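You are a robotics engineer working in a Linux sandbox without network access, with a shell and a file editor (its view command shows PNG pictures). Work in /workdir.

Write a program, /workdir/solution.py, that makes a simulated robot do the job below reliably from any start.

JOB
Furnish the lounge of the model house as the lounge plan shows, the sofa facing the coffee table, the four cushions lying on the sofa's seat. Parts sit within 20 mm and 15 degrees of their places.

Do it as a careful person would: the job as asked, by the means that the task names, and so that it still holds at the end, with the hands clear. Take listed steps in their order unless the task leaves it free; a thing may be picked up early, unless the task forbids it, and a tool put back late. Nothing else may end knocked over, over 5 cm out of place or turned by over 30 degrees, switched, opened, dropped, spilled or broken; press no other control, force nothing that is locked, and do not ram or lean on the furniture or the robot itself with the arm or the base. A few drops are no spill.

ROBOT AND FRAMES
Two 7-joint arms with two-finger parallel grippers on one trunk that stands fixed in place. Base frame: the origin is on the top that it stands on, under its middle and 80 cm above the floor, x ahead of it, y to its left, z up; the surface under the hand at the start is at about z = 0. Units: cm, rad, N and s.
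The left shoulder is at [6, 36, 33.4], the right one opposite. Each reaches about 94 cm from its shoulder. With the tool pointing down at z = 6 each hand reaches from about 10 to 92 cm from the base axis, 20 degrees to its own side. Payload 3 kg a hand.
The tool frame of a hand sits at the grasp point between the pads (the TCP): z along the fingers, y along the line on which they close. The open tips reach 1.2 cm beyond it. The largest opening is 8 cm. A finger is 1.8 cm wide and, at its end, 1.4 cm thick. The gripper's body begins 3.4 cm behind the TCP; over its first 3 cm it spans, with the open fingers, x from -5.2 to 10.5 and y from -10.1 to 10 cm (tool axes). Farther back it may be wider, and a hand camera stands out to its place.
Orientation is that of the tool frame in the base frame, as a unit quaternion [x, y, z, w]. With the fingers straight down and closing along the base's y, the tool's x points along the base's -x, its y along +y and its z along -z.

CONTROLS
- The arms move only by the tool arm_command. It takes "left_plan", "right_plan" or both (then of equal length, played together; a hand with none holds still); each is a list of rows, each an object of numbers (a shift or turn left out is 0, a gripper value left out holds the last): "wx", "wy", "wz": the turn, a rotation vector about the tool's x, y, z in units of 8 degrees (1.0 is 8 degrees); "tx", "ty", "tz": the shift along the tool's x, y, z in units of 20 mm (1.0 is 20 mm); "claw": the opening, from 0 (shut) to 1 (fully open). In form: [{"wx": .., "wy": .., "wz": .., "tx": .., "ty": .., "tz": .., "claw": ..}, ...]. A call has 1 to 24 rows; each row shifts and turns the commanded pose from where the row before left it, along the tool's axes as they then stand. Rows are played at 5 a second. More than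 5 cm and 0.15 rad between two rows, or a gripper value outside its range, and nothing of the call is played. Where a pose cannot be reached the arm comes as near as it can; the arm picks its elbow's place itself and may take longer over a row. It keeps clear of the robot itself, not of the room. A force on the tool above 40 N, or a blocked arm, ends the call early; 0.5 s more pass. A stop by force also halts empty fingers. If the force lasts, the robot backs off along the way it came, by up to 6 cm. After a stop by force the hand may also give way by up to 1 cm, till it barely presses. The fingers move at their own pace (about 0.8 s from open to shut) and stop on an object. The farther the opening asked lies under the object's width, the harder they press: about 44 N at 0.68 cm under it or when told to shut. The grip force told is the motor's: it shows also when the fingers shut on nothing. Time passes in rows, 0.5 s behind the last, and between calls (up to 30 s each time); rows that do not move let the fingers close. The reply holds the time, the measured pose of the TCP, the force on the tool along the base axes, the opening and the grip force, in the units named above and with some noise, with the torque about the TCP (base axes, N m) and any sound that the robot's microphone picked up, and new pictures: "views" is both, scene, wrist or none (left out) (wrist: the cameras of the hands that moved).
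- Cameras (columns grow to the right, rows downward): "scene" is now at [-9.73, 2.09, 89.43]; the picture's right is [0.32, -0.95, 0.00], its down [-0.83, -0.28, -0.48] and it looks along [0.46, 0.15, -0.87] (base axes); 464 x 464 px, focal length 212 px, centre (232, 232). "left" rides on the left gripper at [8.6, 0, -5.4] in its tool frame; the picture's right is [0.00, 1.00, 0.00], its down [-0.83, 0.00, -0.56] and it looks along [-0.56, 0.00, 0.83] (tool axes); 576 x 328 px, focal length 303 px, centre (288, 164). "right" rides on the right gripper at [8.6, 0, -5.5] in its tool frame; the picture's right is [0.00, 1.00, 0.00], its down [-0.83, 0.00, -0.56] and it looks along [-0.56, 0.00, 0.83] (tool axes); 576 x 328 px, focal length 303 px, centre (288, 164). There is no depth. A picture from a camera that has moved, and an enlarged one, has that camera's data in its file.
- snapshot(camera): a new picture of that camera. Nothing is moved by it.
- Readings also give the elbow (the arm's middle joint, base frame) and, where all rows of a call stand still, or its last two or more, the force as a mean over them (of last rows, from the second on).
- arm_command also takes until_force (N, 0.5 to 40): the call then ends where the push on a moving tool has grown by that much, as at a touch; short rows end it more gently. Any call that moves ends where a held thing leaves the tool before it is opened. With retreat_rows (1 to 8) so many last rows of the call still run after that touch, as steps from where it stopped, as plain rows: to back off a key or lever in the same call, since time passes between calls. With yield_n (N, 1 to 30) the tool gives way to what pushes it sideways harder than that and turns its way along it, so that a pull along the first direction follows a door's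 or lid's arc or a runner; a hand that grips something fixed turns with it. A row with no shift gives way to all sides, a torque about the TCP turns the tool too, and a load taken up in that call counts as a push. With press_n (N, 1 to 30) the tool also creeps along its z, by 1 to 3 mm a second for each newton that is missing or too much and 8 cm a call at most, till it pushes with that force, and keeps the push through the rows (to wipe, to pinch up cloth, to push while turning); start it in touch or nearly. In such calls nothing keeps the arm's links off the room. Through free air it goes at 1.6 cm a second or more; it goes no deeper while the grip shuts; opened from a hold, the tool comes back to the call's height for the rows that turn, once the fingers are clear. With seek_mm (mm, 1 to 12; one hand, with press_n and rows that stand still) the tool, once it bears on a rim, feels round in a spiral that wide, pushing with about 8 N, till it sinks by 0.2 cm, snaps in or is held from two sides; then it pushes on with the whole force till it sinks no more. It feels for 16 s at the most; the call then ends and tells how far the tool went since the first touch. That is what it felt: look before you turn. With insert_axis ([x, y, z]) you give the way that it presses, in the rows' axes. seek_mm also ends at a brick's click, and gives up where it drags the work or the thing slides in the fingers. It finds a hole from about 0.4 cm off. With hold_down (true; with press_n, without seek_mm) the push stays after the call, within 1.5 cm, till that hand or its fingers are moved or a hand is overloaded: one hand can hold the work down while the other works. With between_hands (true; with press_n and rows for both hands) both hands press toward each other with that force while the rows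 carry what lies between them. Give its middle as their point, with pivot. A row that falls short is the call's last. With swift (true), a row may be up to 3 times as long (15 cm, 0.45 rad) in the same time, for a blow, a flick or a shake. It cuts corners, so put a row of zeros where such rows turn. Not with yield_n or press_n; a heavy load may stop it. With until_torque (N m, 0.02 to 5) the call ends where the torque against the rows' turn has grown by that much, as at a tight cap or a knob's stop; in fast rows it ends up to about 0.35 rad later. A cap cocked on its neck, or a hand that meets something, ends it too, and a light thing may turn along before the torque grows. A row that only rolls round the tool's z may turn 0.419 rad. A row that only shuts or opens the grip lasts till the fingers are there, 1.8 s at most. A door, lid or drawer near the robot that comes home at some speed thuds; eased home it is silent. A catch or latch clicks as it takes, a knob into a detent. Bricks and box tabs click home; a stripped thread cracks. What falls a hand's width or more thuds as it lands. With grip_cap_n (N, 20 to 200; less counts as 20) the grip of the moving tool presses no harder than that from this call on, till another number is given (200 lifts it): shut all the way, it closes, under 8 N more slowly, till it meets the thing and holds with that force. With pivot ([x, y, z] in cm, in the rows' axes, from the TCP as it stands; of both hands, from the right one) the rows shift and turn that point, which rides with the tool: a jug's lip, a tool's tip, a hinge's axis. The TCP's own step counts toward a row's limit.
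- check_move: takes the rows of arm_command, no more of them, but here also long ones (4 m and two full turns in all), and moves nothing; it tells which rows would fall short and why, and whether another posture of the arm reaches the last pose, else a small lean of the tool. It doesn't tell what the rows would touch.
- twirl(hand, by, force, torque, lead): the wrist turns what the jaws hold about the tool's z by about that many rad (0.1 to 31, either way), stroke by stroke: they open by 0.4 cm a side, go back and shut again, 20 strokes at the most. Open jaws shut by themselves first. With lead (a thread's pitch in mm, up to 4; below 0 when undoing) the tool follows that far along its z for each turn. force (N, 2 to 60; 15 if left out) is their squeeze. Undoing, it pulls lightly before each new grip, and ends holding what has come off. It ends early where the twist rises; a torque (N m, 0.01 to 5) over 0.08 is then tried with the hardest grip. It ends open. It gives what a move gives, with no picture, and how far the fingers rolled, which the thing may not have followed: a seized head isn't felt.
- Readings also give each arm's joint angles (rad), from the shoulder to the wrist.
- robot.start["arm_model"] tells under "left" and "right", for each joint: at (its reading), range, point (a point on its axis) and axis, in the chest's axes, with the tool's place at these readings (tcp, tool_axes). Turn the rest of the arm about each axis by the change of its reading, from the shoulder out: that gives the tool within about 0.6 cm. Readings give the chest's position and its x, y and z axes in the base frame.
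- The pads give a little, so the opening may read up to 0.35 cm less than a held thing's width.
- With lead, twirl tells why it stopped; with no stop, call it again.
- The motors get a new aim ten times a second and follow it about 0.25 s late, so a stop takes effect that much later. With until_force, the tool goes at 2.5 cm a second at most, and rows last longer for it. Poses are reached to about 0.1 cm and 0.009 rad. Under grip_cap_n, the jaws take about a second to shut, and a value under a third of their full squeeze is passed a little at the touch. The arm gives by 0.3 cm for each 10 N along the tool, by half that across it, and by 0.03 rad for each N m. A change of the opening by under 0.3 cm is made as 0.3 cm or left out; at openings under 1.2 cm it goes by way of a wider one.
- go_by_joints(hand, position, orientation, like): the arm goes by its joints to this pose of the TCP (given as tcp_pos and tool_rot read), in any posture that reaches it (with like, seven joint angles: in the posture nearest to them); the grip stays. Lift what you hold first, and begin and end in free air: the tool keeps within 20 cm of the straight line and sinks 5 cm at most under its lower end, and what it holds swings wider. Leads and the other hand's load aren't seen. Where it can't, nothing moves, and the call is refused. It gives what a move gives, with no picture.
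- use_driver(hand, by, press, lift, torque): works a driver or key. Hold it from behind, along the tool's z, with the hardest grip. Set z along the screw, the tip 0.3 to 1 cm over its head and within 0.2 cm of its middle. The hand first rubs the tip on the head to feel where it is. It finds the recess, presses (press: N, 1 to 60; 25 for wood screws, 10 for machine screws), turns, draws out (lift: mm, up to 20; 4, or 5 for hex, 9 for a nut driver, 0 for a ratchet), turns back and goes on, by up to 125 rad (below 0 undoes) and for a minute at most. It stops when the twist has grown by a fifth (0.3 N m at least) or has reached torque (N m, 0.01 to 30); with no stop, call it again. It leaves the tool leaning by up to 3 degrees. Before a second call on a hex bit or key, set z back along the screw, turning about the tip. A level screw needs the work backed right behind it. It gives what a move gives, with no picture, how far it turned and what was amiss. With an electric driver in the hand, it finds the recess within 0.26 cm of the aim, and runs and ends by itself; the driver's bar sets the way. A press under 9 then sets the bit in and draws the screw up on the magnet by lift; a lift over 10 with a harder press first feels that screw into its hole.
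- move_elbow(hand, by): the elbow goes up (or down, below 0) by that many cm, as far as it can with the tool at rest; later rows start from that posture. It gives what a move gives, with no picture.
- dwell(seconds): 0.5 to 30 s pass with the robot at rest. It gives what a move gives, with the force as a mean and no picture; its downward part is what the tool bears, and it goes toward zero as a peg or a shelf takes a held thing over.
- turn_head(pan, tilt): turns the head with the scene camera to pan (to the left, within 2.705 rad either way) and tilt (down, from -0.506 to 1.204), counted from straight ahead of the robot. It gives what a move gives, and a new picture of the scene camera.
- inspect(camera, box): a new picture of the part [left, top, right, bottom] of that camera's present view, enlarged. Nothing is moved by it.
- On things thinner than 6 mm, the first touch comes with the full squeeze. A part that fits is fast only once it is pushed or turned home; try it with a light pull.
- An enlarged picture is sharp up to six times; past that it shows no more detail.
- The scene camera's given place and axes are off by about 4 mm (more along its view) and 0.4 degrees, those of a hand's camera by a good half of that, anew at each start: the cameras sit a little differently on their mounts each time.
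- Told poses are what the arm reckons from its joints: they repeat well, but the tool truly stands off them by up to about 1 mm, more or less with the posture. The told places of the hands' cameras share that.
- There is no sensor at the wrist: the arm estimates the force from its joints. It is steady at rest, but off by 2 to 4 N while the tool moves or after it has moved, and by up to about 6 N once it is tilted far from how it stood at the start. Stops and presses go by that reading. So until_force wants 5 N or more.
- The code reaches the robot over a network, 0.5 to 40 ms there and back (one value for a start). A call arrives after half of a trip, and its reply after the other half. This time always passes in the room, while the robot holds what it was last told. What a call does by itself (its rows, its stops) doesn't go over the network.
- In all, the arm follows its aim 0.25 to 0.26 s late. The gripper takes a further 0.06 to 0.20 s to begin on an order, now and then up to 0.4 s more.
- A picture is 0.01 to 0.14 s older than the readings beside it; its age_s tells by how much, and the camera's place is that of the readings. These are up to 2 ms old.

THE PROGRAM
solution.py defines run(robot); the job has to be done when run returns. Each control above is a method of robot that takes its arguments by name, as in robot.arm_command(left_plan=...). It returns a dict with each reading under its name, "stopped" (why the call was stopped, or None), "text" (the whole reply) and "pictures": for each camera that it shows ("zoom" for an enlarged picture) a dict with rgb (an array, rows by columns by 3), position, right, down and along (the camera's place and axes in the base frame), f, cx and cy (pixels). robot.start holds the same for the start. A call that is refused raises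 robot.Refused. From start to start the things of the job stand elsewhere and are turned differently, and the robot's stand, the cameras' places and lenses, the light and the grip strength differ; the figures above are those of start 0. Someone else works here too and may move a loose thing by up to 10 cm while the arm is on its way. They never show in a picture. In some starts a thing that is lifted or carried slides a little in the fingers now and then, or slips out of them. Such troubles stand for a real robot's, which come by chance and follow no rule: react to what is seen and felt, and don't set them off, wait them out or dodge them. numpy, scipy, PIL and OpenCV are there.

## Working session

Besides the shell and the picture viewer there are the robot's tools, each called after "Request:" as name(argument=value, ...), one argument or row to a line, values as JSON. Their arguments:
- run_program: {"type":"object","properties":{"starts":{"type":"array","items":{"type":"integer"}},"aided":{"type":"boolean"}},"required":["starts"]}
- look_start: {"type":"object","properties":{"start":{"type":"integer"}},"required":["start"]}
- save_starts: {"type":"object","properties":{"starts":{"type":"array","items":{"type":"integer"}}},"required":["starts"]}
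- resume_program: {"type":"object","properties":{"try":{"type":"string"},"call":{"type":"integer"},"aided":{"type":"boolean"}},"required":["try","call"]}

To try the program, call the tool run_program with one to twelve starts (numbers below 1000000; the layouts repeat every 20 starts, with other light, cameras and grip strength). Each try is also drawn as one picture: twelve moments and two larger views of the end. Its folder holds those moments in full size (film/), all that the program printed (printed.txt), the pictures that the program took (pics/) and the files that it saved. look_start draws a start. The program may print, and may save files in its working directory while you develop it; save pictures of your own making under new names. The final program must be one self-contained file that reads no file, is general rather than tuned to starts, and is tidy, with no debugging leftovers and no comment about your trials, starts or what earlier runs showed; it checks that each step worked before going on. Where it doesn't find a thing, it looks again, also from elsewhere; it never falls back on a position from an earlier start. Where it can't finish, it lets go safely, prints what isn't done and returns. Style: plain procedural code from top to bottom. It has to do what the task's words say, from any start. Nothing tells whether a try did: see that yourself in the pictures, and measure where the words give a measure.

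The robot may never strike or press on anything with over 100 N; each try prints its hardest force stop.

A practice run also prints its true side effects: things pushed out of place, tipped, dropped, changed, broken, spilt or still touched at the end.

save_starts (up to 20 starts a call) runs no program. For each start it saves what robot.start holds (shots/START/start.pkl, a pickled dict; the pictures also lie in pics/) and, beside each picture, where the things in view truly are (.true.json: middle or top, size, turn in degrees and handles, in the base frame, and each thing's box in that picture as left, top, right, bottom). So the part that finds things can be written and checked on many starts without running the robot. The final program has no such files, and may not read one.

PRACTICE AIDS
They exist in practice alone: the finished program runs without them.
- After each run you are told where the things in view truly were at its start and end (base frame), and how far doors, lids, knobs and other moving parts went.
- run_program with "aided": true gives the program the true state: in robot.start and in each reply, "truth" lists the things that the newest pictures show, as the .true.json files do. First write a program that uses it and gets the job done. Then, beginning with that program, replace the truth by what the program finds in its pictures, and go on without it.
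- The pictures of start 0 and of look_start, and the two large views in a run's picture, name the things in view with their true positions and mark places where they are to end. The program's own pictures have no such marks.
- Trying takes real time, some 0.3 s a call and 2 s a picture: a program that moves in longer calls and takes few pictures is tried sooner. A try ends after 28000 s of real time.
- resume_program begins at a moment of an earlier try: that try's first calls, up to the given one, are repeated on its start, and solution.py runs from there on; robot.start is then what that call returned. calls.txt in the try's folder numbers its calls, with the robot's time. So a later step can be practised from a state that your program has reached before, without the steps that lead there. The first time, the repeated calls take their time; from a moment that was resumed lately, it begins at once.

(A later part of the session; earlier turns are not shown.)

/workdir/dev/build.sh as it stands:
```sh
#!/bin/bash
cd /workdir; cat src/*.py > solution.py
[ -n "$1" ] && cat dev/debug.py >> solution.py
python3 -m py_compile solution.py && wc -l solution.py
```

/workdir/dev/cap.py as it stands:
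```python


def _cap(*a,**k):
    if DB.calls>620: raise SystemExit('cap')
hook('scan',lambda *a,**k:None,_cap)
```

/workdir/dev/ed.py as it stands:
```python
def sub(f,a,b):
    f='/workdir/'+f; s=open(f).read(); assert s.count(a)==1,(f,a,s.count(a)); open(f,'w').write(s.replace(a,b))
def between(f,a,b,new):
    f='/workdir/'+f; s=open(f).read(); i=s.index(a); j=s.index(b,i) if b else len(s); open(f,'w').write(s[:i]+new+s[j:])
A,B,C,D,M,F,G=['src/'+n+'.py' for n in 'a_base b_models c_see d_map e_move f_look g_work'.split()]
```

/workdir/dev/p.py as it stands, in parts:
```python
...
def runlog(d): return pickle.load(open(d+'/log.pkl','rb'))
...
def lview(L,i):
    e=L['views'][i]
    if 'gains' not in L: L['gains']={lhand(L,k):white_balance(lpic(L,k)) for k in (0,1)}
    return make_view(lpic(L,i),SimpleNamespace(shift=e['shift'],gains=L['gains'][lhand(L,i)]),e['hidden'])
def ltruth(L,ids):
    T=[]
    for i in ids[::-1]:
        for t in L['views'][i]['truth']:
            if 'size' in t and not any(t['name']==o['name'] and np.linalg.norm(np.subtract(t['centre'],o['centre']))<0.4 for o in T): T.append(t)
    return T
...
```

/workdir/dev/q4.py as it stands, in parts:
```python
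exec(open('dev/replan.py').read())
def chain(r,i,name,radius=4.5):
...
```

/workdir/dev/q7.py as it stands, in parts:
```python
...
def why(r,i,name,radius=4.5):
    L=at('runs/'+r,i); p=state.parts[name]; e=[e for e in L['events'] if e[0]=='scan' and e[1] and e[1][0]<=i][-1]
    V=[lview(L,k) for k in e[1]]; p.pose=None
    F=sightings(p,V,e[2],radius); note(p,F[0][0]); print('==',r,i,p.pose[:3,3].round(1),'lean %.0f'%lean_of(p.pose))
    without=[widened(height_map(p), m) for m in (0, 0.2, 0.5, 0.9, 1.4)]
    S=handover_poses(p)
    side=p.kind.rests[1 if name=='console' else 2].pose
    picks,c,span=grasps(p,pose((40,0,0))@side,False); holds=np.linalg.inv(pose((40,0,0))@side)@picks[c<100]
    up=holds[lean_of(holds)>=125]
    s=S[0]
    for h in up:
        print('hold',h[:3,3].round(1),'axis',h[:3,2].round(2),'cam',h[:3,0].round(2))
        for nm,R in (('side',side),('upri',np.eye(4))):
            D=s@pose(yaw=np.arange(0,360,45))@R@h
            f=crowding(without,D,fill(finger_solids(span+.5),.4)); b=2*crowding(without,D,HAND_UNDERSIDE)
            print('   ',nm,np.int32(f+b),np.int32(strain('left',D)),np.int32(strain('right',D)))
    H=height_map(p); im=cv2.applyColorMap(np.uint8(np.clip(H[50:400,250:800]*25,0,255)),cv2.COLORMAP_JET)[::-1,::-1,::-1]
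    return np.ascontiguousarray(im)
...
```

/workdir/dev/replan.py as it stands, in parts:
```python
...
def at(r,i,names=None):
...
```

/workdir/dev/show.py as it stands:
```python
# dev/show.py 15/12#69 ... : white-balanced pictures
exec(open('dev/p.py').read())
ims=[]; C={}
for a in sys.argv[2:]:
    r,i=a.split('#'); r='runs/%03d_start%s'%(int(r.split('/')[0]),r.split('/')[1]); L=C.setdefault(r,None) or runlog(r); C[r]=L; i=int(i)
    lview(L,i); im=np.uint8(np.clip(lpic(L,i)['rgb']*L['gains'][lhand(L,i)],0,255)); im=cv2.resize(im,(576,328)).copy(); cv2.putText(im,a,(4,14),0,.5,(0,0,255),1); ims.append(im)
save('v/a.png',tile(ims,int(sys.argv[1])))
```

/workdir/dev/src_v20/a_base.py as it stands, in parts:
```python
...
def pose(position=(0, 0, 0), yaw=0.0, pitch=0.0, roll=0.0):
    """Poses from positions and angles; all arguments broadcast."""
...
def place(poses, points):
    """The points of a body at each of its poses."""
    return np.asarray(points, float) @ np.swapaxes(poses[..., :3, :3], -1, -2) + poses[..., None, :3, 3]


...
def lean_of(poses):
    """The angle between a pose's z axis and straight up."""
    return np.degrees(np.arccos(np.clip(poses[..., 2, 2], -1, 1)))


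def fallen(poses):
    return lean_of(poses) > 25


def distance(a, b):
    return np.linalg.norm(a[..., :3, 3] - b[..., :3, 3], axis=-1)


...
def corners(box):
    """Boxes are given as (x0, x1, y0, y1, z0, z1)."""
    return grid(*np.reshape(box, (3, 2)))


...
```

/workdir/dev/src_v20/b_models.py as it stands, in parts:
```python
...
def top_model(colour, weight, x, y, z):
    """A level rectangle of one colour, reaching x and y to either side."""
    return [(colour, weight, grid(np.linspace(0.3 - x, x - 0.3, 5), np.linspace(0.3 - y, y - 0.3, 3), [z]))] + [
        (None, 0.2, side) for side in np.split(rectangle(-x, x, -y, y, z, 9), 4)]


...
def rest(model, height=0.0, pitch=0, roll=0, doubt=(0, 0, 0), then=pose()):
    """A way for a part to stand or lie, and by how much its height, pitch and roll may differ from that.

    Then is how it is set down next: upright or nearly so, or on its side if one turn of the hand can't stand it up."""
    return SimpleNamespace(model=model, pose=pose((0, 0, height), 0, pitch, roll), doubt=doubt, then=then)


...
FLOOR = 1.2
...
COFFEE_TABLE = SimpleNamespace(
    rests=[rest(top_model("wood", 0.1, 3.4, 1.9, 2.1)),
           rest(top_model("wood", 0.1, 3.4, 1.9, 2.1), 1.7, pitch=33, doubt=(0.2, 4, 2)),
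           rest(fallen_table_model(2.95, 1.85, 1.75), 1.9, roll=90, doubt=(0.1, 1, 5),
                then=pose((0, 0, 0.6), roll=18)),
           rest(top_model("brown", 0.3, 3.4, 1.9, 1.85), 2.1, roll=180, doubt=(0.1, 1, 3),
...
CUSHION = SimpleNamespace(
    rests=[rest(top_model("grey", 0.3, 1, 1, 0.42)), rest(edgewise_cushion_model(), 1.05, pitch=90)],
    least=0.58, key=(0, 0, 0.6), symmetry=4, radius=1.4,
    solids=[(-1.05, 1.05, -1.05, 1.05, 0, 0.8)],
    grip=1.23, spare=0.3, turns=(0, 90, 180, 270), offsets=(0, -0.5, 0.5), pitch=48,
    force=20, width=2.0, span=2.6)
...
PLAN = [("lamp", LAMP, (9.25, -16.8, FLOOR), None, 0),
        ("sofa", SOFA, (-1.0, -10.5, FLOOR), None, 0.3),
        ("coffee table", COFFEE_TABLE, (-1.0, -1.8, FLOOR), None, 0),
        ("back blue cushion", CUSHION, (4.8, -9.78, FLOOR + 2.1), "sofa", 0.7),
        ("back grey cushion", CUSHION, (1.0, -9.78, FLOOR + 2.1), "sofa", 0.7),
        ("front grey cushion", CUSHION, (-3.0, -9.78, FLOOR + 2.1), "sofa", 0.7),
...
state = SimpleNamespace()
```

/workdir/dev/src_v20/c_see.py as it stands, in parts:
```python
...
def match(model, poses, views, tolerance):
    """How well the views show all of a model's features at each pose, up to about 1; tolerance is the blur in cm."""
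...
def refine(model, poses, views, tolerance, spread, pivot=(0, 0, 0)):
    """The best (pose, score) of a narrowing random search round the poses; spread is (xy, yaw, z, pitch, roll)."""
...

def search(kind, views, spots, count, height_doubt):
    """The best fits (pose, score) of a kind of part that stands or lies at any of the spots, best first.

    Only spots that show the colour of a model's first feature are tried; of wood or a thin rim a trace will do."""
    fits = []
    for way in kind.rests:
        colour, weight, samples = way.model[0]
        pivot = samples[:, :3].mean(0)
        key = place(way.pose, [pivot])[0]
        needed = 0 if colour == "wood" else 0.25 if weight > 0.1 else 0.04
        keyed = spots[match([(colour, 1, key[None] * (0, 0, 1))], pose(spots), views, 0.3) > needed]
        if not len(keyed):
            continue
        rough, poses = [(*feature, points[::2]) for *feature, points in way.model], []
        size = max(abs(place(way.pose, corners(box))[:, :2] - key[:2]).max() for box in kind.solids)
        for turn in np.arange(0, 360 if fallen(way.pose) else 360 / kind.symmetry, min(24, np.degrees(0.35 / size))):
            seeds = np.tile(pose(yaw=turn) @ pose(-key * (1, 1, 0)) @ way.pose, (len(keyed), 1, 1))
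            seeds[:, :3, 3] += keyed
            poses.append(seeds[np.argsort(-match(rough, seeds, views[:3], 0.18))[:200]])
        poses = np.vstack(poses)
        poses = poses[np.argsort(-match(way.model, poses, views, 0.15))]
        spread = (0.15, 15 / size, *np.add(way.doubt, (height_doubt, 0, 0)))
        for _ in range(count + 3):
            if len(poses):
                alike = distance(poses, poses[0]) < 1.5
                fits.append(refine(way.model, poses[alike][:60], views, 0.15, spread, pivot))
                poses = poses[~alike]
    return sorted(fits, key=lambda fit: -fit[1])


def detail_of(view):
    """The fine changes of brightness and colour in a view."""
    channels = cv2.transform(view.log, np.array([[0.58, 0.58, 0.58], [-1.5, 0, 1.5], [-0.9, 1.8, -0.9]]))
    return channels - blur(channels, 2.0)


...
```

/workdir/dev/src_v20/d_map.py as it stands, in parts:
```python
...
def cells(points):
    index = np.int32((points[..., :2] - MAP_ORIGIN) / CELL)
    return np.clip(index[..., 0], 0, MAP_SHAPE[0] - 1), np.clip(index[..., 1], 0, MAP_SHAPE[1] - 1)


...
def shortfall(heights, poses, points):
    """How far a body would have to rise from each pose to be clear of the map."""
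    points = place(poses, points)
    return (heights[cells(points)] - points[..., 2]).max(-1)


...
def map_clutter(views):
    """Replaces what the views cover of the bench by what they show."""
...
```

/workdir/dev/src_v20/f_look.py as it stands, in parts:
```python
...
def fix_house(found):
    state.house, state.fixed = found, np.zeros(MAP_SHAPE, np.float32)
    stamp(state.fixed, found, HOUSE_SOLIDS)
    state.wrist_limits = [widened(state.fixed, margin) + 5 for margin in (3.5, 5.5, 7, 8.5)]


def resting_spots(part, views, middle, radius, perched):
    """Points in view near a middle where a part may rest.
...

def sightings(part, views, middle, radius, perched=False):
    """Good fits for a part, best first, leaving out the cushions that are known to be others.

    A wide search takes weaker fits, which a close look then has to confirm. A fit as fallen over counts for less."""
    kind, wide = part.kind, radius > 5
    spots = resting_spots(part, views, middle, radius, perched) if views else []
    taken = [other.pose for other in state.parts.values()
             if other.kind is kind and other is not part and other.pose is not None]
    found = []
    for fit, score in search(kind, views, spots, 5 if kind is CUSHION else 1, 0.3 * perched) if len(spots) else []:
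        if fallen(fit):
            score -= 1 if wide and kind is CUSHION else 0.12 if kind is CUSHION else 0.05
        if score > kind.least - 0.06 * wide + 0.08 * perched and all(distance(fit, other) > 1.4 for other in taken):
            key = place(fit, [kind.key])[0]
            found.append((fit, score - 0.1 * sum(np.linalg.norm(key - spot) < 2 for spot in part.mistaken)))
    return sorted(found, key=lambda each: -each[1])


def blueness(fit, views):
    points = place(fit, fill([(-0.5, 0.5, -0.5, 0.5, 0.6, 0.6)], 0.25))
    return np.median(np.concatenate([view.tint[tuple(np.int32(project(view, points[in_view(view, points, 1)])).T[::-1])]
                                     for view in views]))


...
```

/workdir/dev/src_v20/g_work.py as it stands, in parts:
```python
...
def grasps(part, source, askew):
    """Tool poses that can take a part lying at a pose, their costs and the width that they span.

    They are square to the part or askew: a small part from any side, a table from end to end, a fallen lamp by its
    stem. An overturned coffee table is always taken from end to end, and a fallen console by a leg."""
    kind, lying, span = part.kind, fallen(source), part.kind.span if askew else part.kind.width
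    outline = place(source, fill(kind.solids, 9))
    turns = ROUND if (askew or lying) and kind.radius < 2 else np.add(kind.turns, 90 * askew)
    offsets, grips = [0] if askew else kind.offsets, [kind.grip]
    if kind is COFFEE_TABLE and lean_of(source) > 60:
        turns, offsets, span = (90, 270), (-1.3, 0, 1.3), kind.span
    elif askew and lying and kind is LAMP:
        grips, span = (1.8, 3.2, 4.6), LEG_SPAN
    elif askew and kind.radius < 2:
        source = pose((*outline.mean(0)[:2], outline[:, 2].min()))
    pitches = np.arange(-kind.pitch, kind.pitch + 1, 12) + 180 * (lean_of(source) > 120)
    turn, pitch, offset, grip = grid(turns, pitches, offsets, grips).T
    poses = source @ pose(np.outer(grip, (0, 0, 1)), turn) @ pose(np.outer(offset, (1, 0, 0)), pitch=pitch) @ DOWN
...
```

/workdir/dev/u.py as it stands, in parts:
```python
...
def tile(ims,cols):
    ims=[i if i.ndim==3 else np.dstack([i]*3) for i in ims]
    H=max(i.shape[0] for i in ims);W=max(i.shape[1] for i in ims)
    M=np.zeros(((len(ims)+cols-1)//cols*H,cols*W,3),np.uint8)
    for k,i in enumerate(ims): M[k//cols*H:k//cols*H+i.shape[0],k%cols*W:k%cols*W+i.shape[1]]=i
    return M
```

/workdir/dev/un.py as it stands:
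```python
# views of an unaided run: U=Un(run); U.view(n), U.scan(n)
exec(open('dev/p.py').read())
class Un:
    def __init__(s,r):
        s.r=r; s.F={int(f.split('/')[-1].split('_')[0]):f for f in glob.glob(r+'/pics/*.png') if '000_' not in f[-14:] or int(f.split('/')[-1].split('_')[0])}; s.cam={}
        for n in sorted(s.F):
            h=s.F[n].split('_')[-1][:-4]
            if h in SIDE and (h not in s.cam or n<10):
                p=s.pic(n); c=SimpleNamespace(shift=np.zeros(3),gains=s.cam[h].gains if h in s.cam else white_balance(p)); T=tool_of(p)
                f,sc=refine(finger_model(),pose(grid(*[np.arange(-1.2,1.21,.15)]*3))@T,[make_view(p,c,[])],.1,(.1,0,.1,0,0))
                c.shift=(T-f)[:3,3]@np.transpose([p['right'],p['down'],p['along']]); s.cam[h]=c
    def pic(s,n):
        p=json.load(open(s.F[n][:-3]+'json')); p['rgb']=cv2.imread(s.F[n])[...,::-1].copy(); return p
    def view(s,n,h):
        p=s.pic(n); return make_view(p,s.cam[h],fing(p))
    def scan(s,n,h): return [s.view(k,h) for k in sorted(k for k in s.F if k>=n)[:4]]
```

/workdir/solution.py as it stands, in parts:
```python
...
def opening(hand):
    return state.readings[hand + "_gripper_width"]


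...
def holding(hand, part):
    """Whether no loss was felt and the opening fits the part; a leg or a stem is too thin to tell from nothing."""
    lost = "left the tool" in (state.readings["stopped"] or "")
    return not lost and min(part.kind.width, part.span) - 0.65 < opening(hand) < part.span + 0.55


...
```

View /workdir/v/b.png

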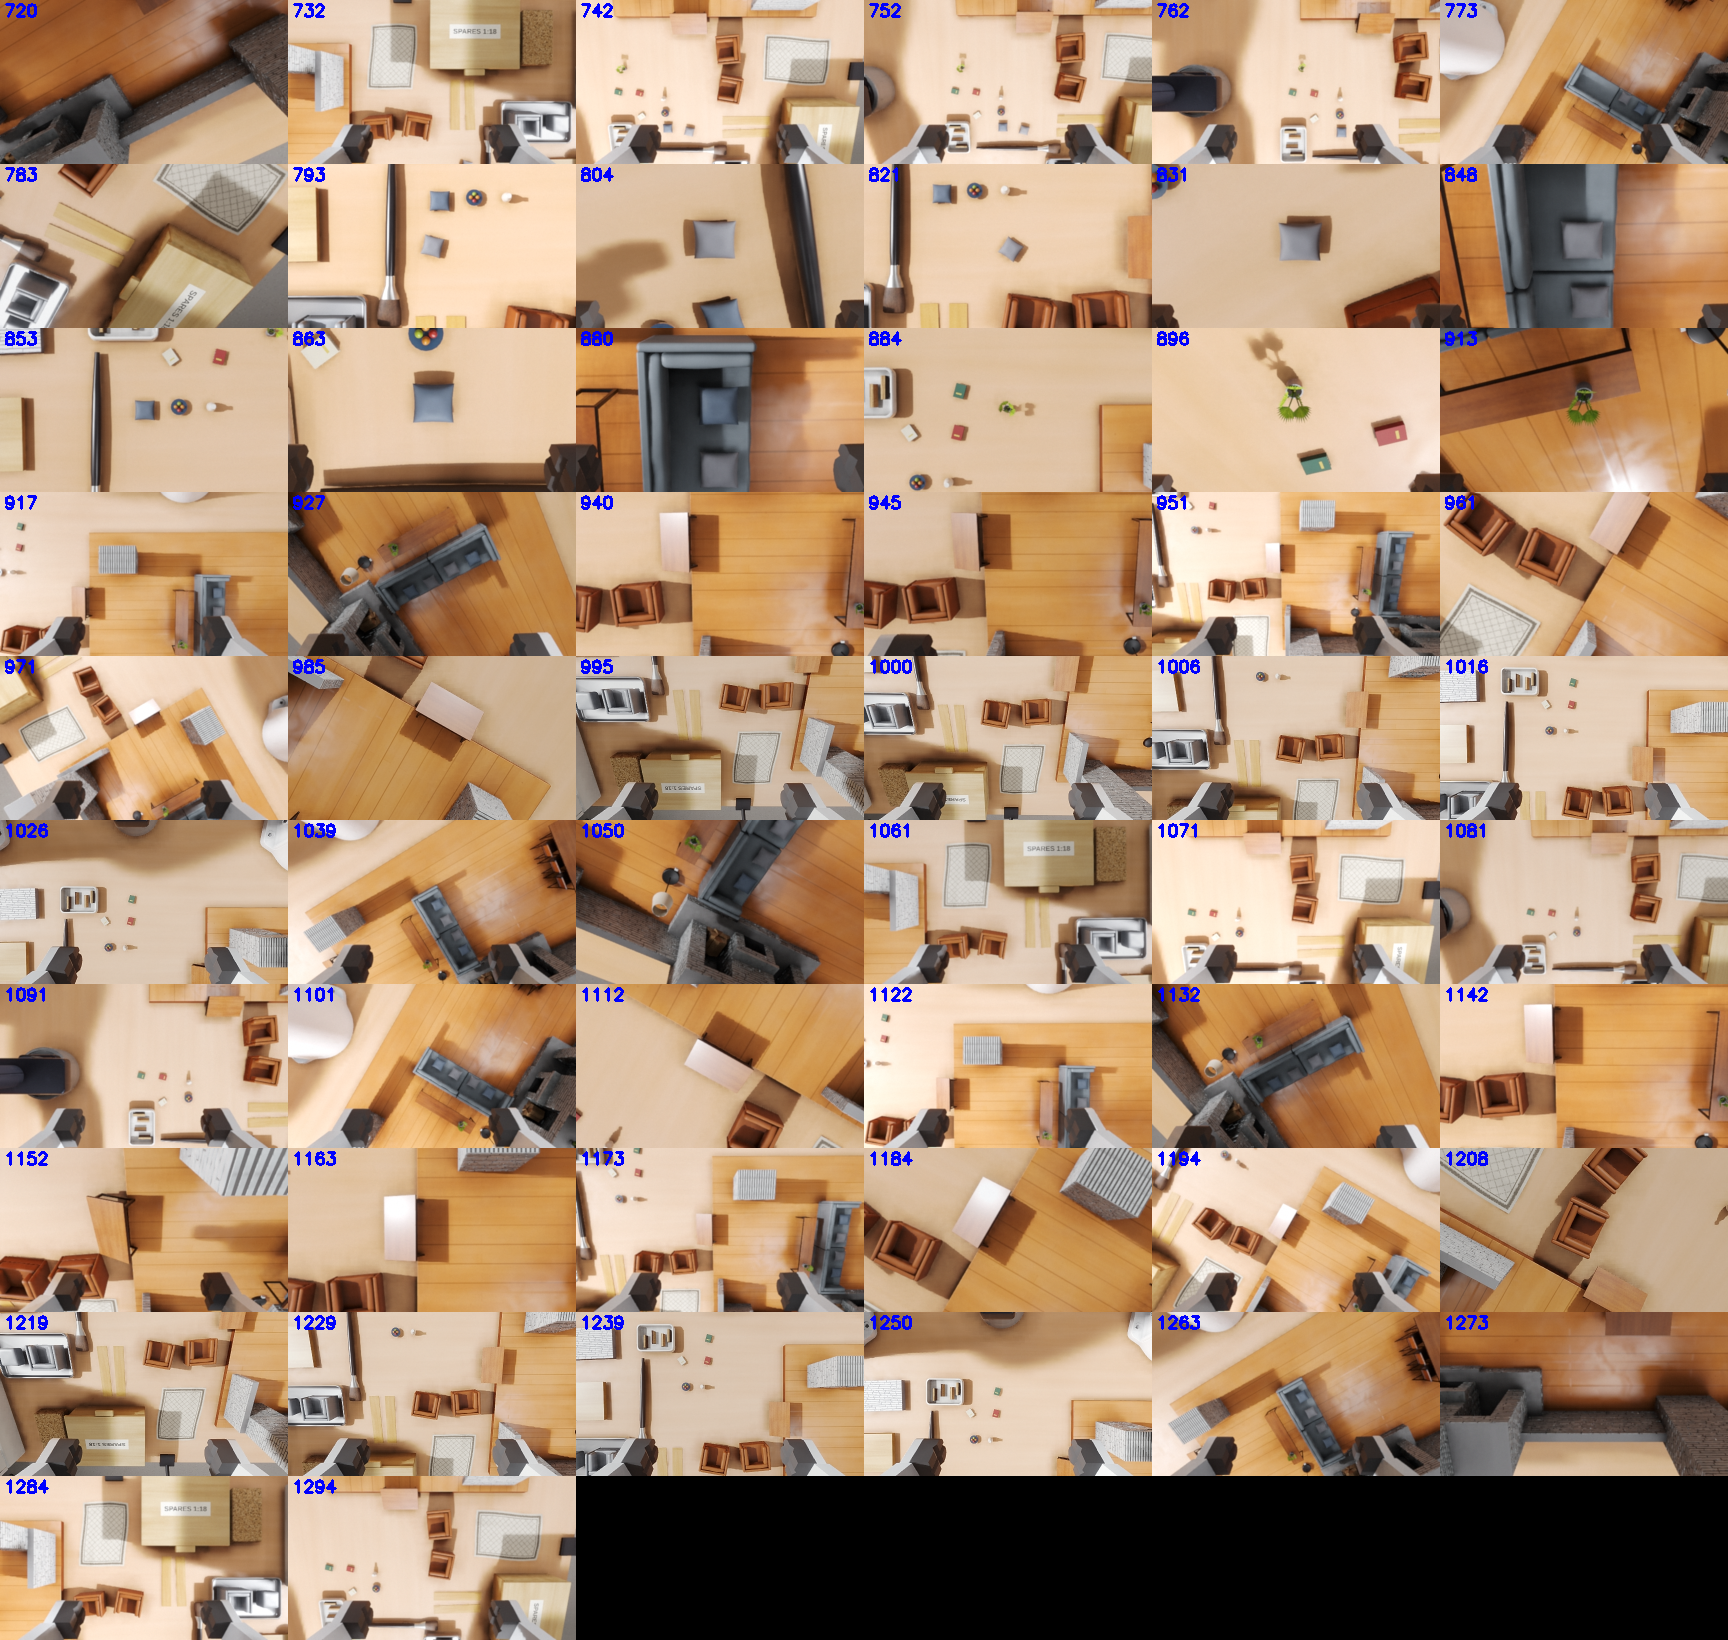

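```bash
cd /workdir && python3 - <<'E'
exec(open('/workdir/dev/ed.py').read())
sub(B,'''           rest(top_model("wood", 0.1, 3.4, 1.9, 2.1), 1.7, pitch=33, doubt=(0.2, 4, 2)),
''','''           rest(top_model("wood", 0.1, 3.4, 1.9, 2.1), 0.7, roll=20, doubt=(0.3, 5, 5)),
           rest(top_model("wood", 0.1, 3.4, 1.9, 2.1), 1.7, pitch=33, doubt=(0.2, 4, 2)),
''')
between(C,'def search(','def detail_of','''def search(kind, views, spots, count, height_doubt):
    """The best fits (pose, score) of a kind of part that stands or lies at any of the spots, best first.

    Only spots that show the colour of a model's first feature are tried; of wood or a thin rim a trace will do.
    A fit as tilted or fallen over counts for less."""
    fits = []
    for way in kind.rests:
        upright = way is kind.rests[0]
        colour, weight, samples = way.model[0]
        pivot = samples[:, :3].mean(0)
        key = place(way.pose, [pivot])[0]
        needed = 0 if colour == "wood" else 0.25 if weight > 0.1 else 0.04
        keyed = spots[match([(colour, 1, key[None] * (0, 0, 1))], pose(spots), views, 0.3) > needed]
        if not len(keyed):
            continue
        rough, poses = [(*feature, points[::2]) for *feature, points in way.model], []
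        size = max(abs(place(way.pose, corners(box))[:, :2] - key[:2]).max() for box in kind.solids)
        for turn in np.arange(0, 360 / kind.symmetry if upright else 360, min(24, np.degrees(0.35 / size))):
            seeds = np.tile(pose(yaw=turn) @ pose(-key * (1, 1, 0)) @ way.pose, (len(keyed), 1, 1))
            seeds[:, :3, 3] += keyed
            poses.append(seeds[np.argsort(-match(rough, seeds, views[:3], 0.18))[:200]])
        poses = np.vstack(poses)
        poses = poses[np.argsort(-match(way.model, poses, views, 0.15))]
        spread = (0.15, 15 / size, *np.add(way.doubt, (height_doubt, 0, 0)))
        for _ in range(count + 3):
            if len(poses):
                alike = distance(poses, poses[0]) < 1.5
                fit, score = refine(way.model, poses[alike][:60], views, 0.15, spread, pivot)
                fits.append((fit, score if upright else score - 0.05))
                poses = poses[~alike]
    return sorted(fits, key=lambda fit: -fit[1])


''')
between(F,'def sightings(','def blueness','''def sightings(part, views, middle, radius, perched=False):
    """Good fits for a part, best first, leaving out those sunk in the ground and cushions known to be others.

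    A wide search takes weaker fits, which a close look then has to confirm, but no cushion on its edge."""
    kind, wide = part.kind, radius > 5
    spots = resting_spots(part, views, middle, radius, perched) if views else []
    taken = [other.pose for other in state.parts.values()
             if other.kind is kind and other is not part and other.pose is not None]
    found = []
    for fit, score in search(kind, views, spots, 5 if kind is CUSHION else 1, 0.3 * perched) if len(spots) else []:
        if fallen(fit) and kind is CUSHION:
            score -= 1 if wide else 0.07
        sunk = not fallen(fit) and fit[2, 3] < min(state.fixed[cells(fit[:3, 3])], FLOOR) - 0.8
        known = any(distance(fit, other) < 1.4 for other in taken)
        if score > kind.least - 0.06 * wide + 0.08 * perched and not sunk and not known:
            key = place(fit, [kind.key])[0]
            found.append((fit, score - 0.1 * sum(np.linalg.norm(key - spot) < 2 for spot in part.mistaken)))
    return sorted(found, key=lambda each: -each[1])


''')
sub(G,'''    stem. An overturned coffee table is always taken from end to end, and a fallen console by a leg."""''',
'''    stem. A coffee table that is overturned or leans sideways is taken from end to end, a fallen console by a leg."""''')
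sub(G,'''    if kind is COFFEE_TABLE and lean_of(source) > 60:''','''    if kind is COFFEE_TABLE and (lean_of(source) > 60 or abs(source[2, 1]) > max(0.18, abs(source[2, 0]))):''')
E
awk 'length>120' src/*.py
cat > /tmp/q.py <<'E'
exec(open('dev/un.py').read())
U=Un('runs/059_start229')
state.parts = {name: SimpleNamespace(name=name, kind=kind, spot=np.array(spot), base=base, nudge=nudge, pose=None,last_seen=None, failed=[], missed=[], mistaken=[]) for name, kind, spot, base, nudge in PLAN}
state.clutter=np.zeros((0,3)); fix_house(pose((40,51,0)))
p=state.parts['coffee table']; mid=np.array([35,16,0])
for n,h,rad in ((611,'left',4.5),(621,'left',16),(631,'left',4.5),(641,'left',16),(676,'right',28),(686,'right',28),(940,'left',4.5),(961,'left',4.5),(985,'left',4.5),(1112,'left',4.5),(1163,'left',4.5),(583,'left',4.5)):
    V=U.scan(n,h); state.clutter=np.zeros((0,3)); map_clutter(V); t0=time.time()
    f=sightings(p,V,mid if n>600 else np.array([33,8,0]),rad)
    print(n,h,[(round(float(s),2),P[:3,3].round(1).tolist(),round(float(lean_of(P)))) for P,s in f[:3]],'%.0fs'%(time.time()-t0),flush=True)
E
python3 /tmp/q.py; sed -n '590,612p' runs/059_start229/calls.txt
```

```text
611 left [(0.71, [35.3, 15.6, 0.5], 26), (0.68, [34.9, 13.9, 0.7], 24)] 3s
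621 left [(0.76, [35.2, 15.5, 0.8], 30), (0.61, [35.0, 16.6, 1.2], 0), (0.55, [34.8, 14.0, 0.9], 25)] 7s
631 left [(0.74, [35.2, 15.6, 0.2], 26), (0.66, [34.9, 13.9, 0.8], 24)] 3s
641 left [(0.73, [35.5, 15.6, 0.6], 27), (0.63, [35.1, 17.2, 0.7], 21), (0.6, [35.4, 16.6, 1.2], 0)] 7s
676 right [(0.68, [35.0, 14.2, 0.6], 26), (0.55, [35.0, 13.5, 0.0], 0)] 9s
686 right [(0.72, [35.1, 14.2, 0.7], 26), (0.59, [40.9, 7.9, 1.9], 26), (0.59, [35.2, 13.4, 0.0], 0)] 8s
940 left [(0.7, [35.1, 15.6, 0.5], 26), (0.67, [34.9, 13.9, 0.7], 24)] 3s
961 left [(0.63, [35.3, 15.4, 0.8], 29), (0.63, [34.8, 13.9, 0.6], 24)] 2s
985 left [(0.75, [35.1, 13.9, 1.5], 25), (0.75, [35.3, 15.5, 1.0], 27)] 2s
1112 left [(0.65, [35.1, 15.6, 0.3], 28), (0.62, [34.8, 14.0, 0.9], 25)] 3s
1163 left [(0.71, [35.2, 15.6, 0.5], 26), (0.66, [34.8, 14.0, 0.9], 24)] 3s
583 left [(0.94, [30.1, 7.3, 0.0], 0), (0.9, [30.1, 7.3, -0.1], 0), (0.89, [30.1, 7.4, -0.1], 5)] 2s
590 909.5 s arm_command
591 909.6 s inspect
592 910.7 s arm_command
593 910.8 s inspect
594 912.1 s arm_command
595 912.1 s inspect
596 917.0 s check_move
597 919.1 s arm_command
598 919.2 s check_move
599 919.2 s snapshot
600 920.2 s arm_command
601 920.2 s snapshot
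602 921.4 s arm_command
603 921.4 s snapshot
604 922.5 s arm_command
605 922.6 s snapshot
606 928.3 s check_move
607 932.6 s arm_command
608 933.6 s go_by_joints
609 933.8 s check_move
610 939.1 s arm_command
611 940.0 s arm_command
612 940.0 s check_move
```

```bash
cd /workdir && python3 - <<'E'
exec(open('/workdir/dev/ed.py').read())
sub(F,'''        sunk = not fallen(fit) and fit[2, 3] < min(state.fixed[cells(fit[:3, 3])], FLOOR) - 0.8
''','''        sunk = kind.radius > 2 and shortfall(ground, fit, core) > 0.65
''')
sub(F,'''    found = []
    for fit, score in search(kind, views, spots, 5''','''    found, ground, core = [], np.minimum(state.fixed, FLOOR), corners(kind.solids[0]) * (0.6, 0.6, 1)
    for fit, score in search(kind, views, spots, 5''')
sub(F,'leaving out those sunk in the ground and cushions known to be others.','leaving out furniture sunk in the ground and cushions known to be others.')
E
awk 'length>120' src/*.py; python3 /tmp/q.py; sed -n '570,590p' runs/059_start229/calls.txt
```

```text
611 left [(0.68, [34.9, 13.9, 0.7], 24)] 3s
621 left [(0.61, [35.0, 16.6, 1.2], 0), (0.55, [34.8, 14.0, 0.9], 25)] 7s
631 left [(0.66, [34.9, 13.9, 0.8], 24)] 3s
641 left [(0.6, [35.4, 16.6, 1.2], 0), (0.57, [34.8, 13.8, 0.6], 25), (0.56, [42.2, 9.5, 1.8], 31)] 7s
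676 right [(0.68, [35.0, 14.2, 0.6], 26), (0.55, [35.0, 13.5, 0.0], 0)] 8s
686 right [(0.72, [35.1, 14.2, 0.7], 26), (0.59, [40.9, 7.9, 1.9], 26), (0.59, [35.2, 13.4, 0.0], 0)] 8s
940 left [(0.67, [34.9, 13.9, 0.7], 24)] 2s
961 left [(0.63, [34.8, 13.9, 0.6], 24)] 2s
985 left [(0.75, [35.1, 13.9, 1.5], 25)] 2s
1112 left [(0.62, [34.8, 14.0, 0.9], 25)] 3s
1163 left [(0.66, [34.8, 14.0, 0.9], 24)] 3s
583 left [(0.94, [30.1, 7.3, 0.0], 0), (0.9, [30.1, 7.3, -0.1], 0), (0.89, [30.1, 7.4, -0.1], 5)] 2s
570 887.6 s arm_command
571 887.6 s inspect
572 888.8 s arm_command
573 888.8 s inspect
574 890.0 s arm_command
575 890.0 s inspect
576 894.7 s check_move
577 896.0 s arm_command
578 896.1 s check_move
579 896.1 s snapshot
580 897.0 s arm_command
581 897.1 s snapshot
582 898.4 s arm_command
583 898.4 s snapshot
584 900.3 s arm_command
585 900.3 s snapshot
586 906.0 s check_move
587 908.5 s arm_command
588 908.6 s check_move
589 908.6 s inspect
590 909.5 s arm_command
```

```bash
cd /workdir && cat > /tmp/q.py <<'E'
exec(open('dev/replan.py').read())
import random
K=SimpleNamespace(**vars(COFFEE_TABLE)); K.rests=COFFEE_TABLE.rests[:3]
out=[]
for r in sys.argv[1:]:
    L=runlog('runs/'+r); E=[e for e in L['events'] if e[0]=='scan' and len(e[1])==4 and 1<e[3]<2.01]
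    random.seed(1); random.shuffle(E)
    for e in E[:9]:
        at('runs/'+r,e[1][-1]); p=state.parts['coffee table']; true=p.pose; p.pose=None; V=[lview(L,k) for k in e[1]]; p.kind=K
        S=resting_spots(p,V,e[2],12,False); T=ltruth(L,e[1])
        for P,s in search(K,V,S,1,0):
            sunk=shortfall(np.minimum(state.fixed,FLOOR),P,corners(K.solids[0])*(.6,.6,1))>.65
            if s>.55 and not sunk and (true is None or distance(P,true)>4):
                near=min(T,key=lambda t:np.linalg.norm(np.subtract(t['centre'],P[:3,3])[:2]))
                print(r,e[1][0],'%.2f'%s,P[:3,3].round(1),'lean %.0f'%lean_of(P),near['name'],flush=True)
E
(python3 /tmp/q.py 053_start181 053_start199 053_start194 052_start180 > /tmp/o1 2>&1 &  python3 /tmp/q.py 052_start189 052_start198 053_start183 053_start195 > /tmp/o2 2>&1; wait); cat /tmp/o1 /tmp/o2 | sort -k3 -r | head -30
```

```text
053_start194 35 0.63 [57.6  6.3  2.2] lean 48 miniature floor lamp
053_start181 56 0.63 [ 31.1 -34.5   1.7] lean 44 miniature book
053_start195 203 0.60 [ 47.4 -17.3   1.5] lean 29 miniature armchair
053_start181 56 0.59 [ 30.6 -34.6   1.7] lean 44 miniature book
052_start198 234 0.58 [48.3 24.3  0. ] lean 0 miniature armchair
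053_start195 62 0.58 [ 47.3 -17.2   1.4] lean 29 miniature armchair
052_start198 228 0.57 [49.2 14.8  0. ] lean 0 miniature armchair
052_start180 143 0.57 [48.9  7.6  1.1] lean 41 miniature armchair
052_start198 127 0.57 [46.2 23.7  1.4] lean 32 miniature armchair
052_start189 64 0.57 [44.  -0.1  0. ] lean 0 miniature armchair
052_start189 64 0.57 [43.7  9.1 -0. ] lean 0 miniature armchair
053_start195 62 0.57 [ 47.6 -25.5   0.8] lean 39 miniature armchair
053_start181 56 0.57 [ 31.6 -34.8   1. ] lean 47 miniature fruit bowl
052_start198 234 0.56 [48.4 23.5  0. ] lean 0 miniature armchair
052_start189 64 0.56 [44.7  0.7  1.9] lean 31 miniature armchair
052_start189 64 0.56 [43.8 -0.7  0.6] lean 20 miniature armchair
053_start195 203 0.56 [ 47.6 -25.5   1.2] lean 40 miniature armchair
052_start180 143 0.55 [48.2  3.4  1. ] lean 9 miniature armchair
053_start183 1036 0.55 [45.9 13.6  1.6] lean 38 miniature armchair
053_start195 203 0.55 [ 48.6 -22.7   0.5] lean 26 miniature armchair
053_start194 163 0.55 [ 46.3 -17.1   1.2] lean 31 miniature armchair
```

```bash
cd /workdir && grep -n "sunk\|roll=20" src/*.py | cut -c1-140 && python3 - <<'E'
exec(open('/workdir/dev/ed.py').read())
sub(G,'''    return not lost and min(part.kind.width, part.span) - 0.65 < opening(hand) < part.span + 0.55
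''','''    narrowest = part.kind.width if part.kind is CUSHION else part.span
    return not lost and narrowest - 0.65 < opening(hand) < part.span + 0.55
''')
E
dev/build.sh debug && cat dev/cap.py >> solution.py && python3 -m py_compile solution.py; sed -n '555,569p' runs/059_start229/calls.txt
```

```text
src/b_models.py:155:           rest(top_model("wood", 0.1, 3.4, 1.9, 2.1), 0.7, roll=20, doubt=(0.3, 5, 5)),
src/f_look.py:108:    """Good fits for a part, best first, leaving out furniture sunk in the ground and cushions known to be others.
src/f_look.py:119:        sunk = kind.radius > 2 and shortfall(ground, fit, core) > 0.65
src/f_look.py:121:        if score > kind.least - 0.06 * wide + 0.08 * perched and not sunk and not known:
1375 solution.py
555 868.3 s arm_command
556 869.6 s arm_command
557 872.6 s arm_command
558 873.9 s arm_command
559 875.9 s arm_command
560 879.0 s arm_command
561 879.9 s arm_command
562 881.2 s arm_command
563 882.4 s arm_command
564 883.1 s arm_command
565 884.2 s arm_command
566 884.4 s check_move
567 886.6 s arm_command
568 886.6 s check_move
569 886.6 s inspect
```

```bash
cd /workdir && grep -ah "pick ok w [4-7]\.\|carry True w [4-7]\." runs/05[2-4]_*/log.txt | awk '{for(i=1;i<=NF;i++) if($i=="w") print $(i+1)}' | sort -n | uniq -c | tr '\n' ';'
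```

```text
     14 5.8;     19 5.81;      1 5.82;      2 6.67;      2 6.7;      2 6.71;      2 6.79;
```

Request:
resume_program(
  try="059_start229",
  call=565,
  aided=true,
)

```text
start 229: the program crashed; ended at 1822 s after 647 calls; force stops 0; side effects: none; picture: runs/060_start229/film.png
truly, at the start (base frame, cm): miniature grey sofa middle [25.0, 53.0, 3.2], turned 0.0 degrees; miniature console table middle [30.8, 10.3, 1.9], turned -94.0 degrees; miniature coffee table middle [33.4, 2.3, 1.1], turned 84.0 degrees; model house middle [40.0, 51.0, 20.6], turned -90.0 degrees; miniature dining chair middle [37.4, 66.0, 3.5], turned -90.0 degrees; miniature dining table middle [37.8, 69.4, 3.4], turned -90.0 degrees; miniature dining chair middle [34.0, 65.8, 3.5], turned -90.0 degrees; miniature dining chair middle [40.9, 65.9, 3.5], turned -91.0 degrees; miniature box tree middle [54.7, 41.3, 12.8], turned -90.0 degrees; keep box lid middle [60.6, -10.0, 5.9], turned to -0.0 degrees (shut 0.0, open 105.0); miniature dining chair middle [37.5, 73.3, 3.5], turned 89.0 degrees; miniature rug middle [57.4, 6.2, 0.1], its own corners [[50.4, 11.6, 0.1], [50.3, 1.8, 0.1], [64.2, 1.0, 0.1], [64.3, 10.8, 0.1]], 100% lying open; miniature dining chair middle [34.1, 73.4, 3.5], turned 91.0 degrees; miniature dining chair middle [40.8, 73.6, 3.5], turned 90.0 degrees; miniature log middle [53.9, 42.8, 4.7], turned -90.0 degrees; miniature log middle [54.0, 43.5, 4.4], turned -90.0 degrees
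truly, at the end (base frame, cm): miniature grey sofa middle [38.9, 40.7, 3.2], turned -90.0 degrees; miniature cushion middle [37.4, 5.3, 0.4], turned 130.0 degrees; miniature cushion middle [40.6, 42.1, 3.7], turned 180.0 degrees; miniature cushion middle [29.9, 4.8, 0.4], turned -135.0 degrees; miniature console table middle [38.6, 34.2, 3.1], turned -91.0 degrees; miniature floor lamp middle [49.1, 33.8, 5.4], turned -88.0 degrees; miniature vase middle [28.5, -2.0, 0.9], turned -90.0 degrees; miniature fruit bowl middle [28.5, -5.5, 0.4], turned -90.0 degrees; miniature armchair middle [42.5, 8.5, 1.8], turned 5.0 degrees; soft dusting brush middle [32.5, -14.6, 0.5], turned -1.0 degrees; log dish middle [18.5, -11.5, 0.7], turned -90.0 degrees; floor veneer strip middle [47.0, -7.5, 0.1], turned 0.0 degrees; floor veneer strip middle [47.0, -10.7, 0.1], turned 2.0 degrees; miniature rug middle [57.4, 6.2, 0.1], its own corners [[50.4, 11.6, 0.1], [50.3, 1.8, 0.1], [64.2, 1.0, 0.1], [64.3, 10.8, 0.1]], 100% lying open; resin armchair print middle [43.5, -21.1, 2.2], turned 0.0 degrees; steel drip tray middle [43.5, -24.6, 0.6], turned -90.0 degrees
truly, parts that move: keep box lid turns from 0 (shut) to 105 (open) degrees: -0 at the start, -0 to -0 on the way, -0 at the end; curing box door turns from 0 (shut) to 115 (open) degrees: 0 at the start, 0 to 0 on the way, 0 at the end; miniature lamp switch slides from 0 (shut) to 4 (open) mm: 0 at the start, 0 to 0 on the way, 0 at the end
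The front blue cushion slipped out of the fingers.
cap
```

```bash
cd /workdir; grep -a "plan\|MOVED\|pick\|STOP\|END\|glance\|search coffee\|HOUSE" runs/060_start229/log.txt | cut -c1-170 | head -120
```

```text
[ 22]    search coffee table 0.61 err 9.51,-42.49,0.08 yaw -3 lean 89/25; 0.59
[ 32]    search coffee table 0.64 err -0.23,0.07,-0.20 yaw 0 lean 27/25; 0.58
[ 42]    search coffee table 0.66 err -0.16,0.02,-0.13 yaw 0 lean 26/25; 0.60
[ 52]    search coffee table 0.56 err -32.59,9.88,0.71 yaw 74 lean 48/25; 0.44
[ 62]    search coffee table 0.69 err 16.20,49.56,2.25 yaw -10 lean 48/25; 0.69
[ 72]    search coffee table 0.32; 0.31
[102]    search coffee table 0.60 err 9.56,-42.50,0.06 yaw -1 lean 90/25; 0.59
[112]    search coffee table 0.64 err -0.22,0.00,-0.08 yaw 0 lean 26/25; 0.56
[122]    search coffee table 0.68 err -0.17,0.06,-0.20 yaw 0 lean 27/25; 0.60
[142]    search coffee table 0.72 err 16.48,48.43,2.31 yaw -6 lean 45/25; 0.70
[152]    search coffee table 0.31; 0.29
[163]    search coffee table 0.63 err 7.38,-5.84,0.71 yaw -81 lean 30/25; 0.60
[173]    search coffee table 0.68 err 0.40,2.42,-0.02 yaw 6 lean 32/25; 0.63
[183]    search coffee table 0.71 err -0.10,2.44,0.12 yaw -2 lean 29/25; 0.67
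[193]    search coffee table 0.76 err -0.09,0.12,-0.16 yaw 0 lean 25/25; 0.66
[203]    search coffee table 0.54 err 10.68,26.72,3.35 yaw -85 lean 96/25; 0.42
[213]    search coffee table 0.70 err 0.05,2.56,-0.22 yaw -0 lean 26/25; 0.58
[243]  plan back blue cushion direct/via [112.1, 114.3, 123.5] NONE
[253]  plan back grey cushion direct/via [106.7, 109.7, 114.8] NONE
[264]  plan front grey cushion direct/via [138.0, 136.5, 92.8] NONE
[275]  plan front blue cushion direct/via [9.6, 12.6, 17.5] left pick [28.6, -9.4, 1.5] yaw -91 lean 24 drop [32.8, 41.9, 4.8] yaw -1 lean 24
[278]   glance front blue cushion #108 0.93 err -0.08,-0.11,0.00 yaw 0 lean 0/0 
[283]   pick ok w 1.93
[285]    STOP arm_command stopped in row 17 (left hand): the held thing left the tool; the commanded pose is now the measured one w [0.53, 7.94]
[290] MOVED front blue cushion False t=1163 clock 1351
[300]  plan front blue cushion direct/via [12.2, 17.6, 21.2] NONE
[310]    search coffee table 0.60 err 6.67,-5.33,-0.14 yaw 89 lean 31/25; 0.59
[320]    search coffee table 0.63 err -0.23,-0.01,-0.09 yaw -0 lean 26/25; 0.56
[330]    search coffee table 0.67 err -0.13,0.09,-0.18 yaw 0 lean 28/25; 0.61
[350]    search coffee table 0.72 err 16.68,48.84,2.12 yaw -7 lean 46/25; 0.71
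[411] HOUSE CHECK 0.90 [39.84, 50.82, 0.0] -0.02 was [39.81, 50.79, 0.0] -0.02
[444]    search coffee table 0.56 err 12.16,26.66,1.61 yaw 89 lean 110/25; 0.44
[454]    search coffee table 0.62 err 12.31,26.61,1.58 yaw 89 lean 110/25; 0.60
[464]    search coffee table 0.36; 0.35
[484]    search coffee table 0.60 err 6.71,-5.37,-0.11 yaw -90 lean 31/25; 0.59
[494]    search coffee table 0.64 err -0.24,0.02,-0.10 yaw 0 lean 27/25; 0.56
[504]    search coffee table 0.65 err -0.23,0.12,-0.32 yaw 0 lean 28/25; 0.62
[514]    search coffee table 0.59 err -32.55,9.73,0.88 yaw 77 lean 51/25; 0.44
[524]    search coffee table 0.72 err 16.39,49.62,2.01 yaw -6 lean 50/25; 0.71
[534]    search coffee table 0.33; 0.32
[545]    search coffee table 0.64 err 7.28,-5.93,0.00 yaw -77 lean 32/25; 0.58
[555]    search coffee table 0.70 err 0.41,2.49,-0.16 yaw 2 lean 30/25; 0.64
[565]    search coffee table 0.69 err -0.12,2.45,0.12 yaw -0 lean 29/25; 0.65
[575]    search coffee table 0.76 err -0.03,0.23,-0.34 yaw 0 lean 25/25; 0.65
[585]    search coffee table 0.54 err 10.78,26.70,3.24 yaw -83 lean 93/25; 0.42
[595]    search coffee table 0.71 err 0.10,2.55,-0.29 yaw -2 lean 26/25; 0.57
[605]  plan back blue cushion direct/via [109.8, 113.0, 118.1] NONE
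[615]  plan back grey cushion direct/via [111.6, 114.7, 119.6] NONE
[627]  plan front grey cushion direct/via [19.5, 17.6, 64.3] left pick [44.8, 41.6, 4.5] yaw -1 lean 0 drop [30.1, 4.4, 1.2] yaw -45 lean 0
[630]   glance front grey cushion #241 0.86 err -0.10,-0.01,-0.00 yaw 1 lean 0/0 
[635]   pick ok w 1.93
[647]   glance front grey cushion #242 0.91 err -0.10,-0.05,-0.00 yaw -0 lean 0/0 
[647] MOVED front grey cushion False t=1687 clock 1822
[647] END t=1687 cpu=444 rss=345
```

```bash
cd /workdir && cat > /tmp/q.py <<'E'
exec(open('dev/replan.py').read())
r='runs/060_start229'; L=runlog(r); E=[e for e in L['events'] if e[0]=='scan' and len(e[1])==4 and L['views'][e[1][0]]['call']<215]
W=float(sys.argv[1])
K=SimpleNamespace(**vars(COFFEE_TABLE)); K.rests=[COFFEE_TABLE.rests[0]]+[SimpleNamespace(**{**vars(w),'model':top_model('wood',W,3.4,1.9,2.1)}) for w in COFFEE_TABLE.rests[1:3]]
for e in E:
    at(r,e[1][-1]); p=state.parts['coffee table']; p.pose=None; V=[lview(L,k) for k in e[1]]; p.kind=K
    S=resting_spots(p,V,e[2],28 if e[3]==1 else 4.5,False)
    if not len(S): continue
    t=f=0; where=None
    for P,s in search(K,V,S,1,0):
        if shortfall(np.minimum(state.fixed,FLOOR),P,corners(K.solids[0])*(.6,.6,1))>.65: continue
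        if np.linalg.norm(P[:2,3]-(34.9,14))<1: t=max(t,s)
        elif s>f: f,where=s,(P[:3,3].round(1).tolist(),round(float(lean_of(P))))
    print(W,e[1][0],e[3],'true %.2f false %.2f'%(t,f),where,flush=True)
E
(python3 /tmp/q.py 0.1 > /tmp/o1 2>&1 & python3 /tmp/q.py 0.03 > /tmp/o2 2>&1; wait); paste /tmp/o1 /tmp/o2 | cut -c1-200; python3 dev/show.py 2 60/229#21 60/229#22 60/229#77 60/229#79
```

```text
0.1 4 1 true 0.00 false 0.59 ([43.4, 2.1, 0.4], 29)	0.03 4 1 true 0.00 false 0.59 ([43.4, 2.1, 0.4], 29)
0.1 8 1 true 0.64 false 0.54 ([43.4, 2.1, 0.4], 28)	0.03 8 1 true 0.65 false 0.53 ([43.3, 2.1, 0.4], 27)
0.1 12 1 true 0.66 false 0.60 ([40.7, 8.8, 1.6], 27)	0.03 12 1 true 0.66 false 0.60 ([40.8, 8.7, 1.5], 26)
0.1 16 1 true 0.00 false 0.60 ([2.7, 22.4, 2.1], 50)	0.03 16 1 true 0.00 false 0.47 ([27.4, 27.8, 1.8], 24)
0.1 20 1 true 0.00 false 0.73 ([51.2, 62.3, 2.9], 45)	0.03 20 1 true 0.00 false 0.72 ([50.6, 63.2, 3.5], 46)
0.1 24 2.0 true 0.00 false 0.34 ([51.4, 59.3, 2.0], 37)	0.03 24 2.0 true 0.00 false 0.30 ([51.6, 59.0, 1.6], 26)
0.1 28 1 true 0.00 false 0.58 ([40.8, 37.1, 2.9], 40)	0.03 28 1 true 0.00 false 0.58 ([41.1, 37.2, 2.5], 37)
0.1 32 1 true 0.00 false 0.55 ([43.7, 38.9, 3.1], 44)	0.03 32 1 true 0.00 false 0.57 ([39.8, 37.4, 2.7], 36)
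0.1 36 1 true 0.00 false 0.59 ([41.6, 7.7, 1.0], 33)	0.03 36 1 true 0.00 false 0.58 ([43.4, 2.1, 0.3], 29)
0.1 40 1 true 0.64 false 0.55 ([43.4, 2.1, 0.5], 28)	0.03 40 1 true 0.64 false 0.56 ([43.4, 2.1, 0.5], 28)
0.1 44 1 true 0.68 false 0.55 ([41.7, 0.9, 1.4], 22)	0.03 44 1 true 0.68 false 0.61 ([40.7, 8.7, 1.6], 27)
0.1 48 1 true 0.00 false 0.51 ([2.5, 22.9, 1.7], 51)	0.03 48 1 true 0.00 false 0.46 ([27.4, 27.7, 1.9], 22)
0.1 52 1 true 0.00 false 0.71 ([50.4, 62.1, 3.7], 46)	0.03 52 1 true 0.00 false 0.72 ([51.0, 63.8, 3.2], 45)
0.1 56 2.0 true 0.00 false 0.29 ([51.6, 62.2, 1.2], 0)	0.03 56 2.0 true 0.00 false 0.29 ([51.6, 62.2, 1.2], 0)
0.1 60 1 true 0.00 false 0.62 ([42.3, 7.5, 1.1], 27)	0.03 60 1 true 0.00 false 0.60 ([42.3, 7.5, 1.1], 27)
0.1 64 1 true 0.63 false 0.57 ([41.6, 12.9, 0.0], 0)	0.03 64 1 true 0.70 false 0.57 ([41.6, 12.9, 0.0], 0)
0.1 68 1 true 0.62 false 0.71 ([50.5, -5.7, 2.5], 50)	0.03 68 1 true 0.67 false 0.56 ([40.5, 8.8, 1.3], 32)
0.1 72 1 true 0.76 false 0.61 ([41.8, 7.9, 0.9], 8)	0.03 72 1 true 0.74 false 0.57 ([42.1, 8.1, -0.0], 0)
0.1 76 1 true 0.00 false 0.42 ([50.6, 64.8, 3.2], 50)	0.03 76 1 true 0.00 false 0.41 ([51.9, 43.6, 3.7], 33)
0.1 80 2.0 true 0.57 false 0.51 ([34.9, 16.8, 1.2], 0)	0.03 80 2.0 true 0.69 false 0.51 ([34.9, 16.8, 1.2], 0)
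```

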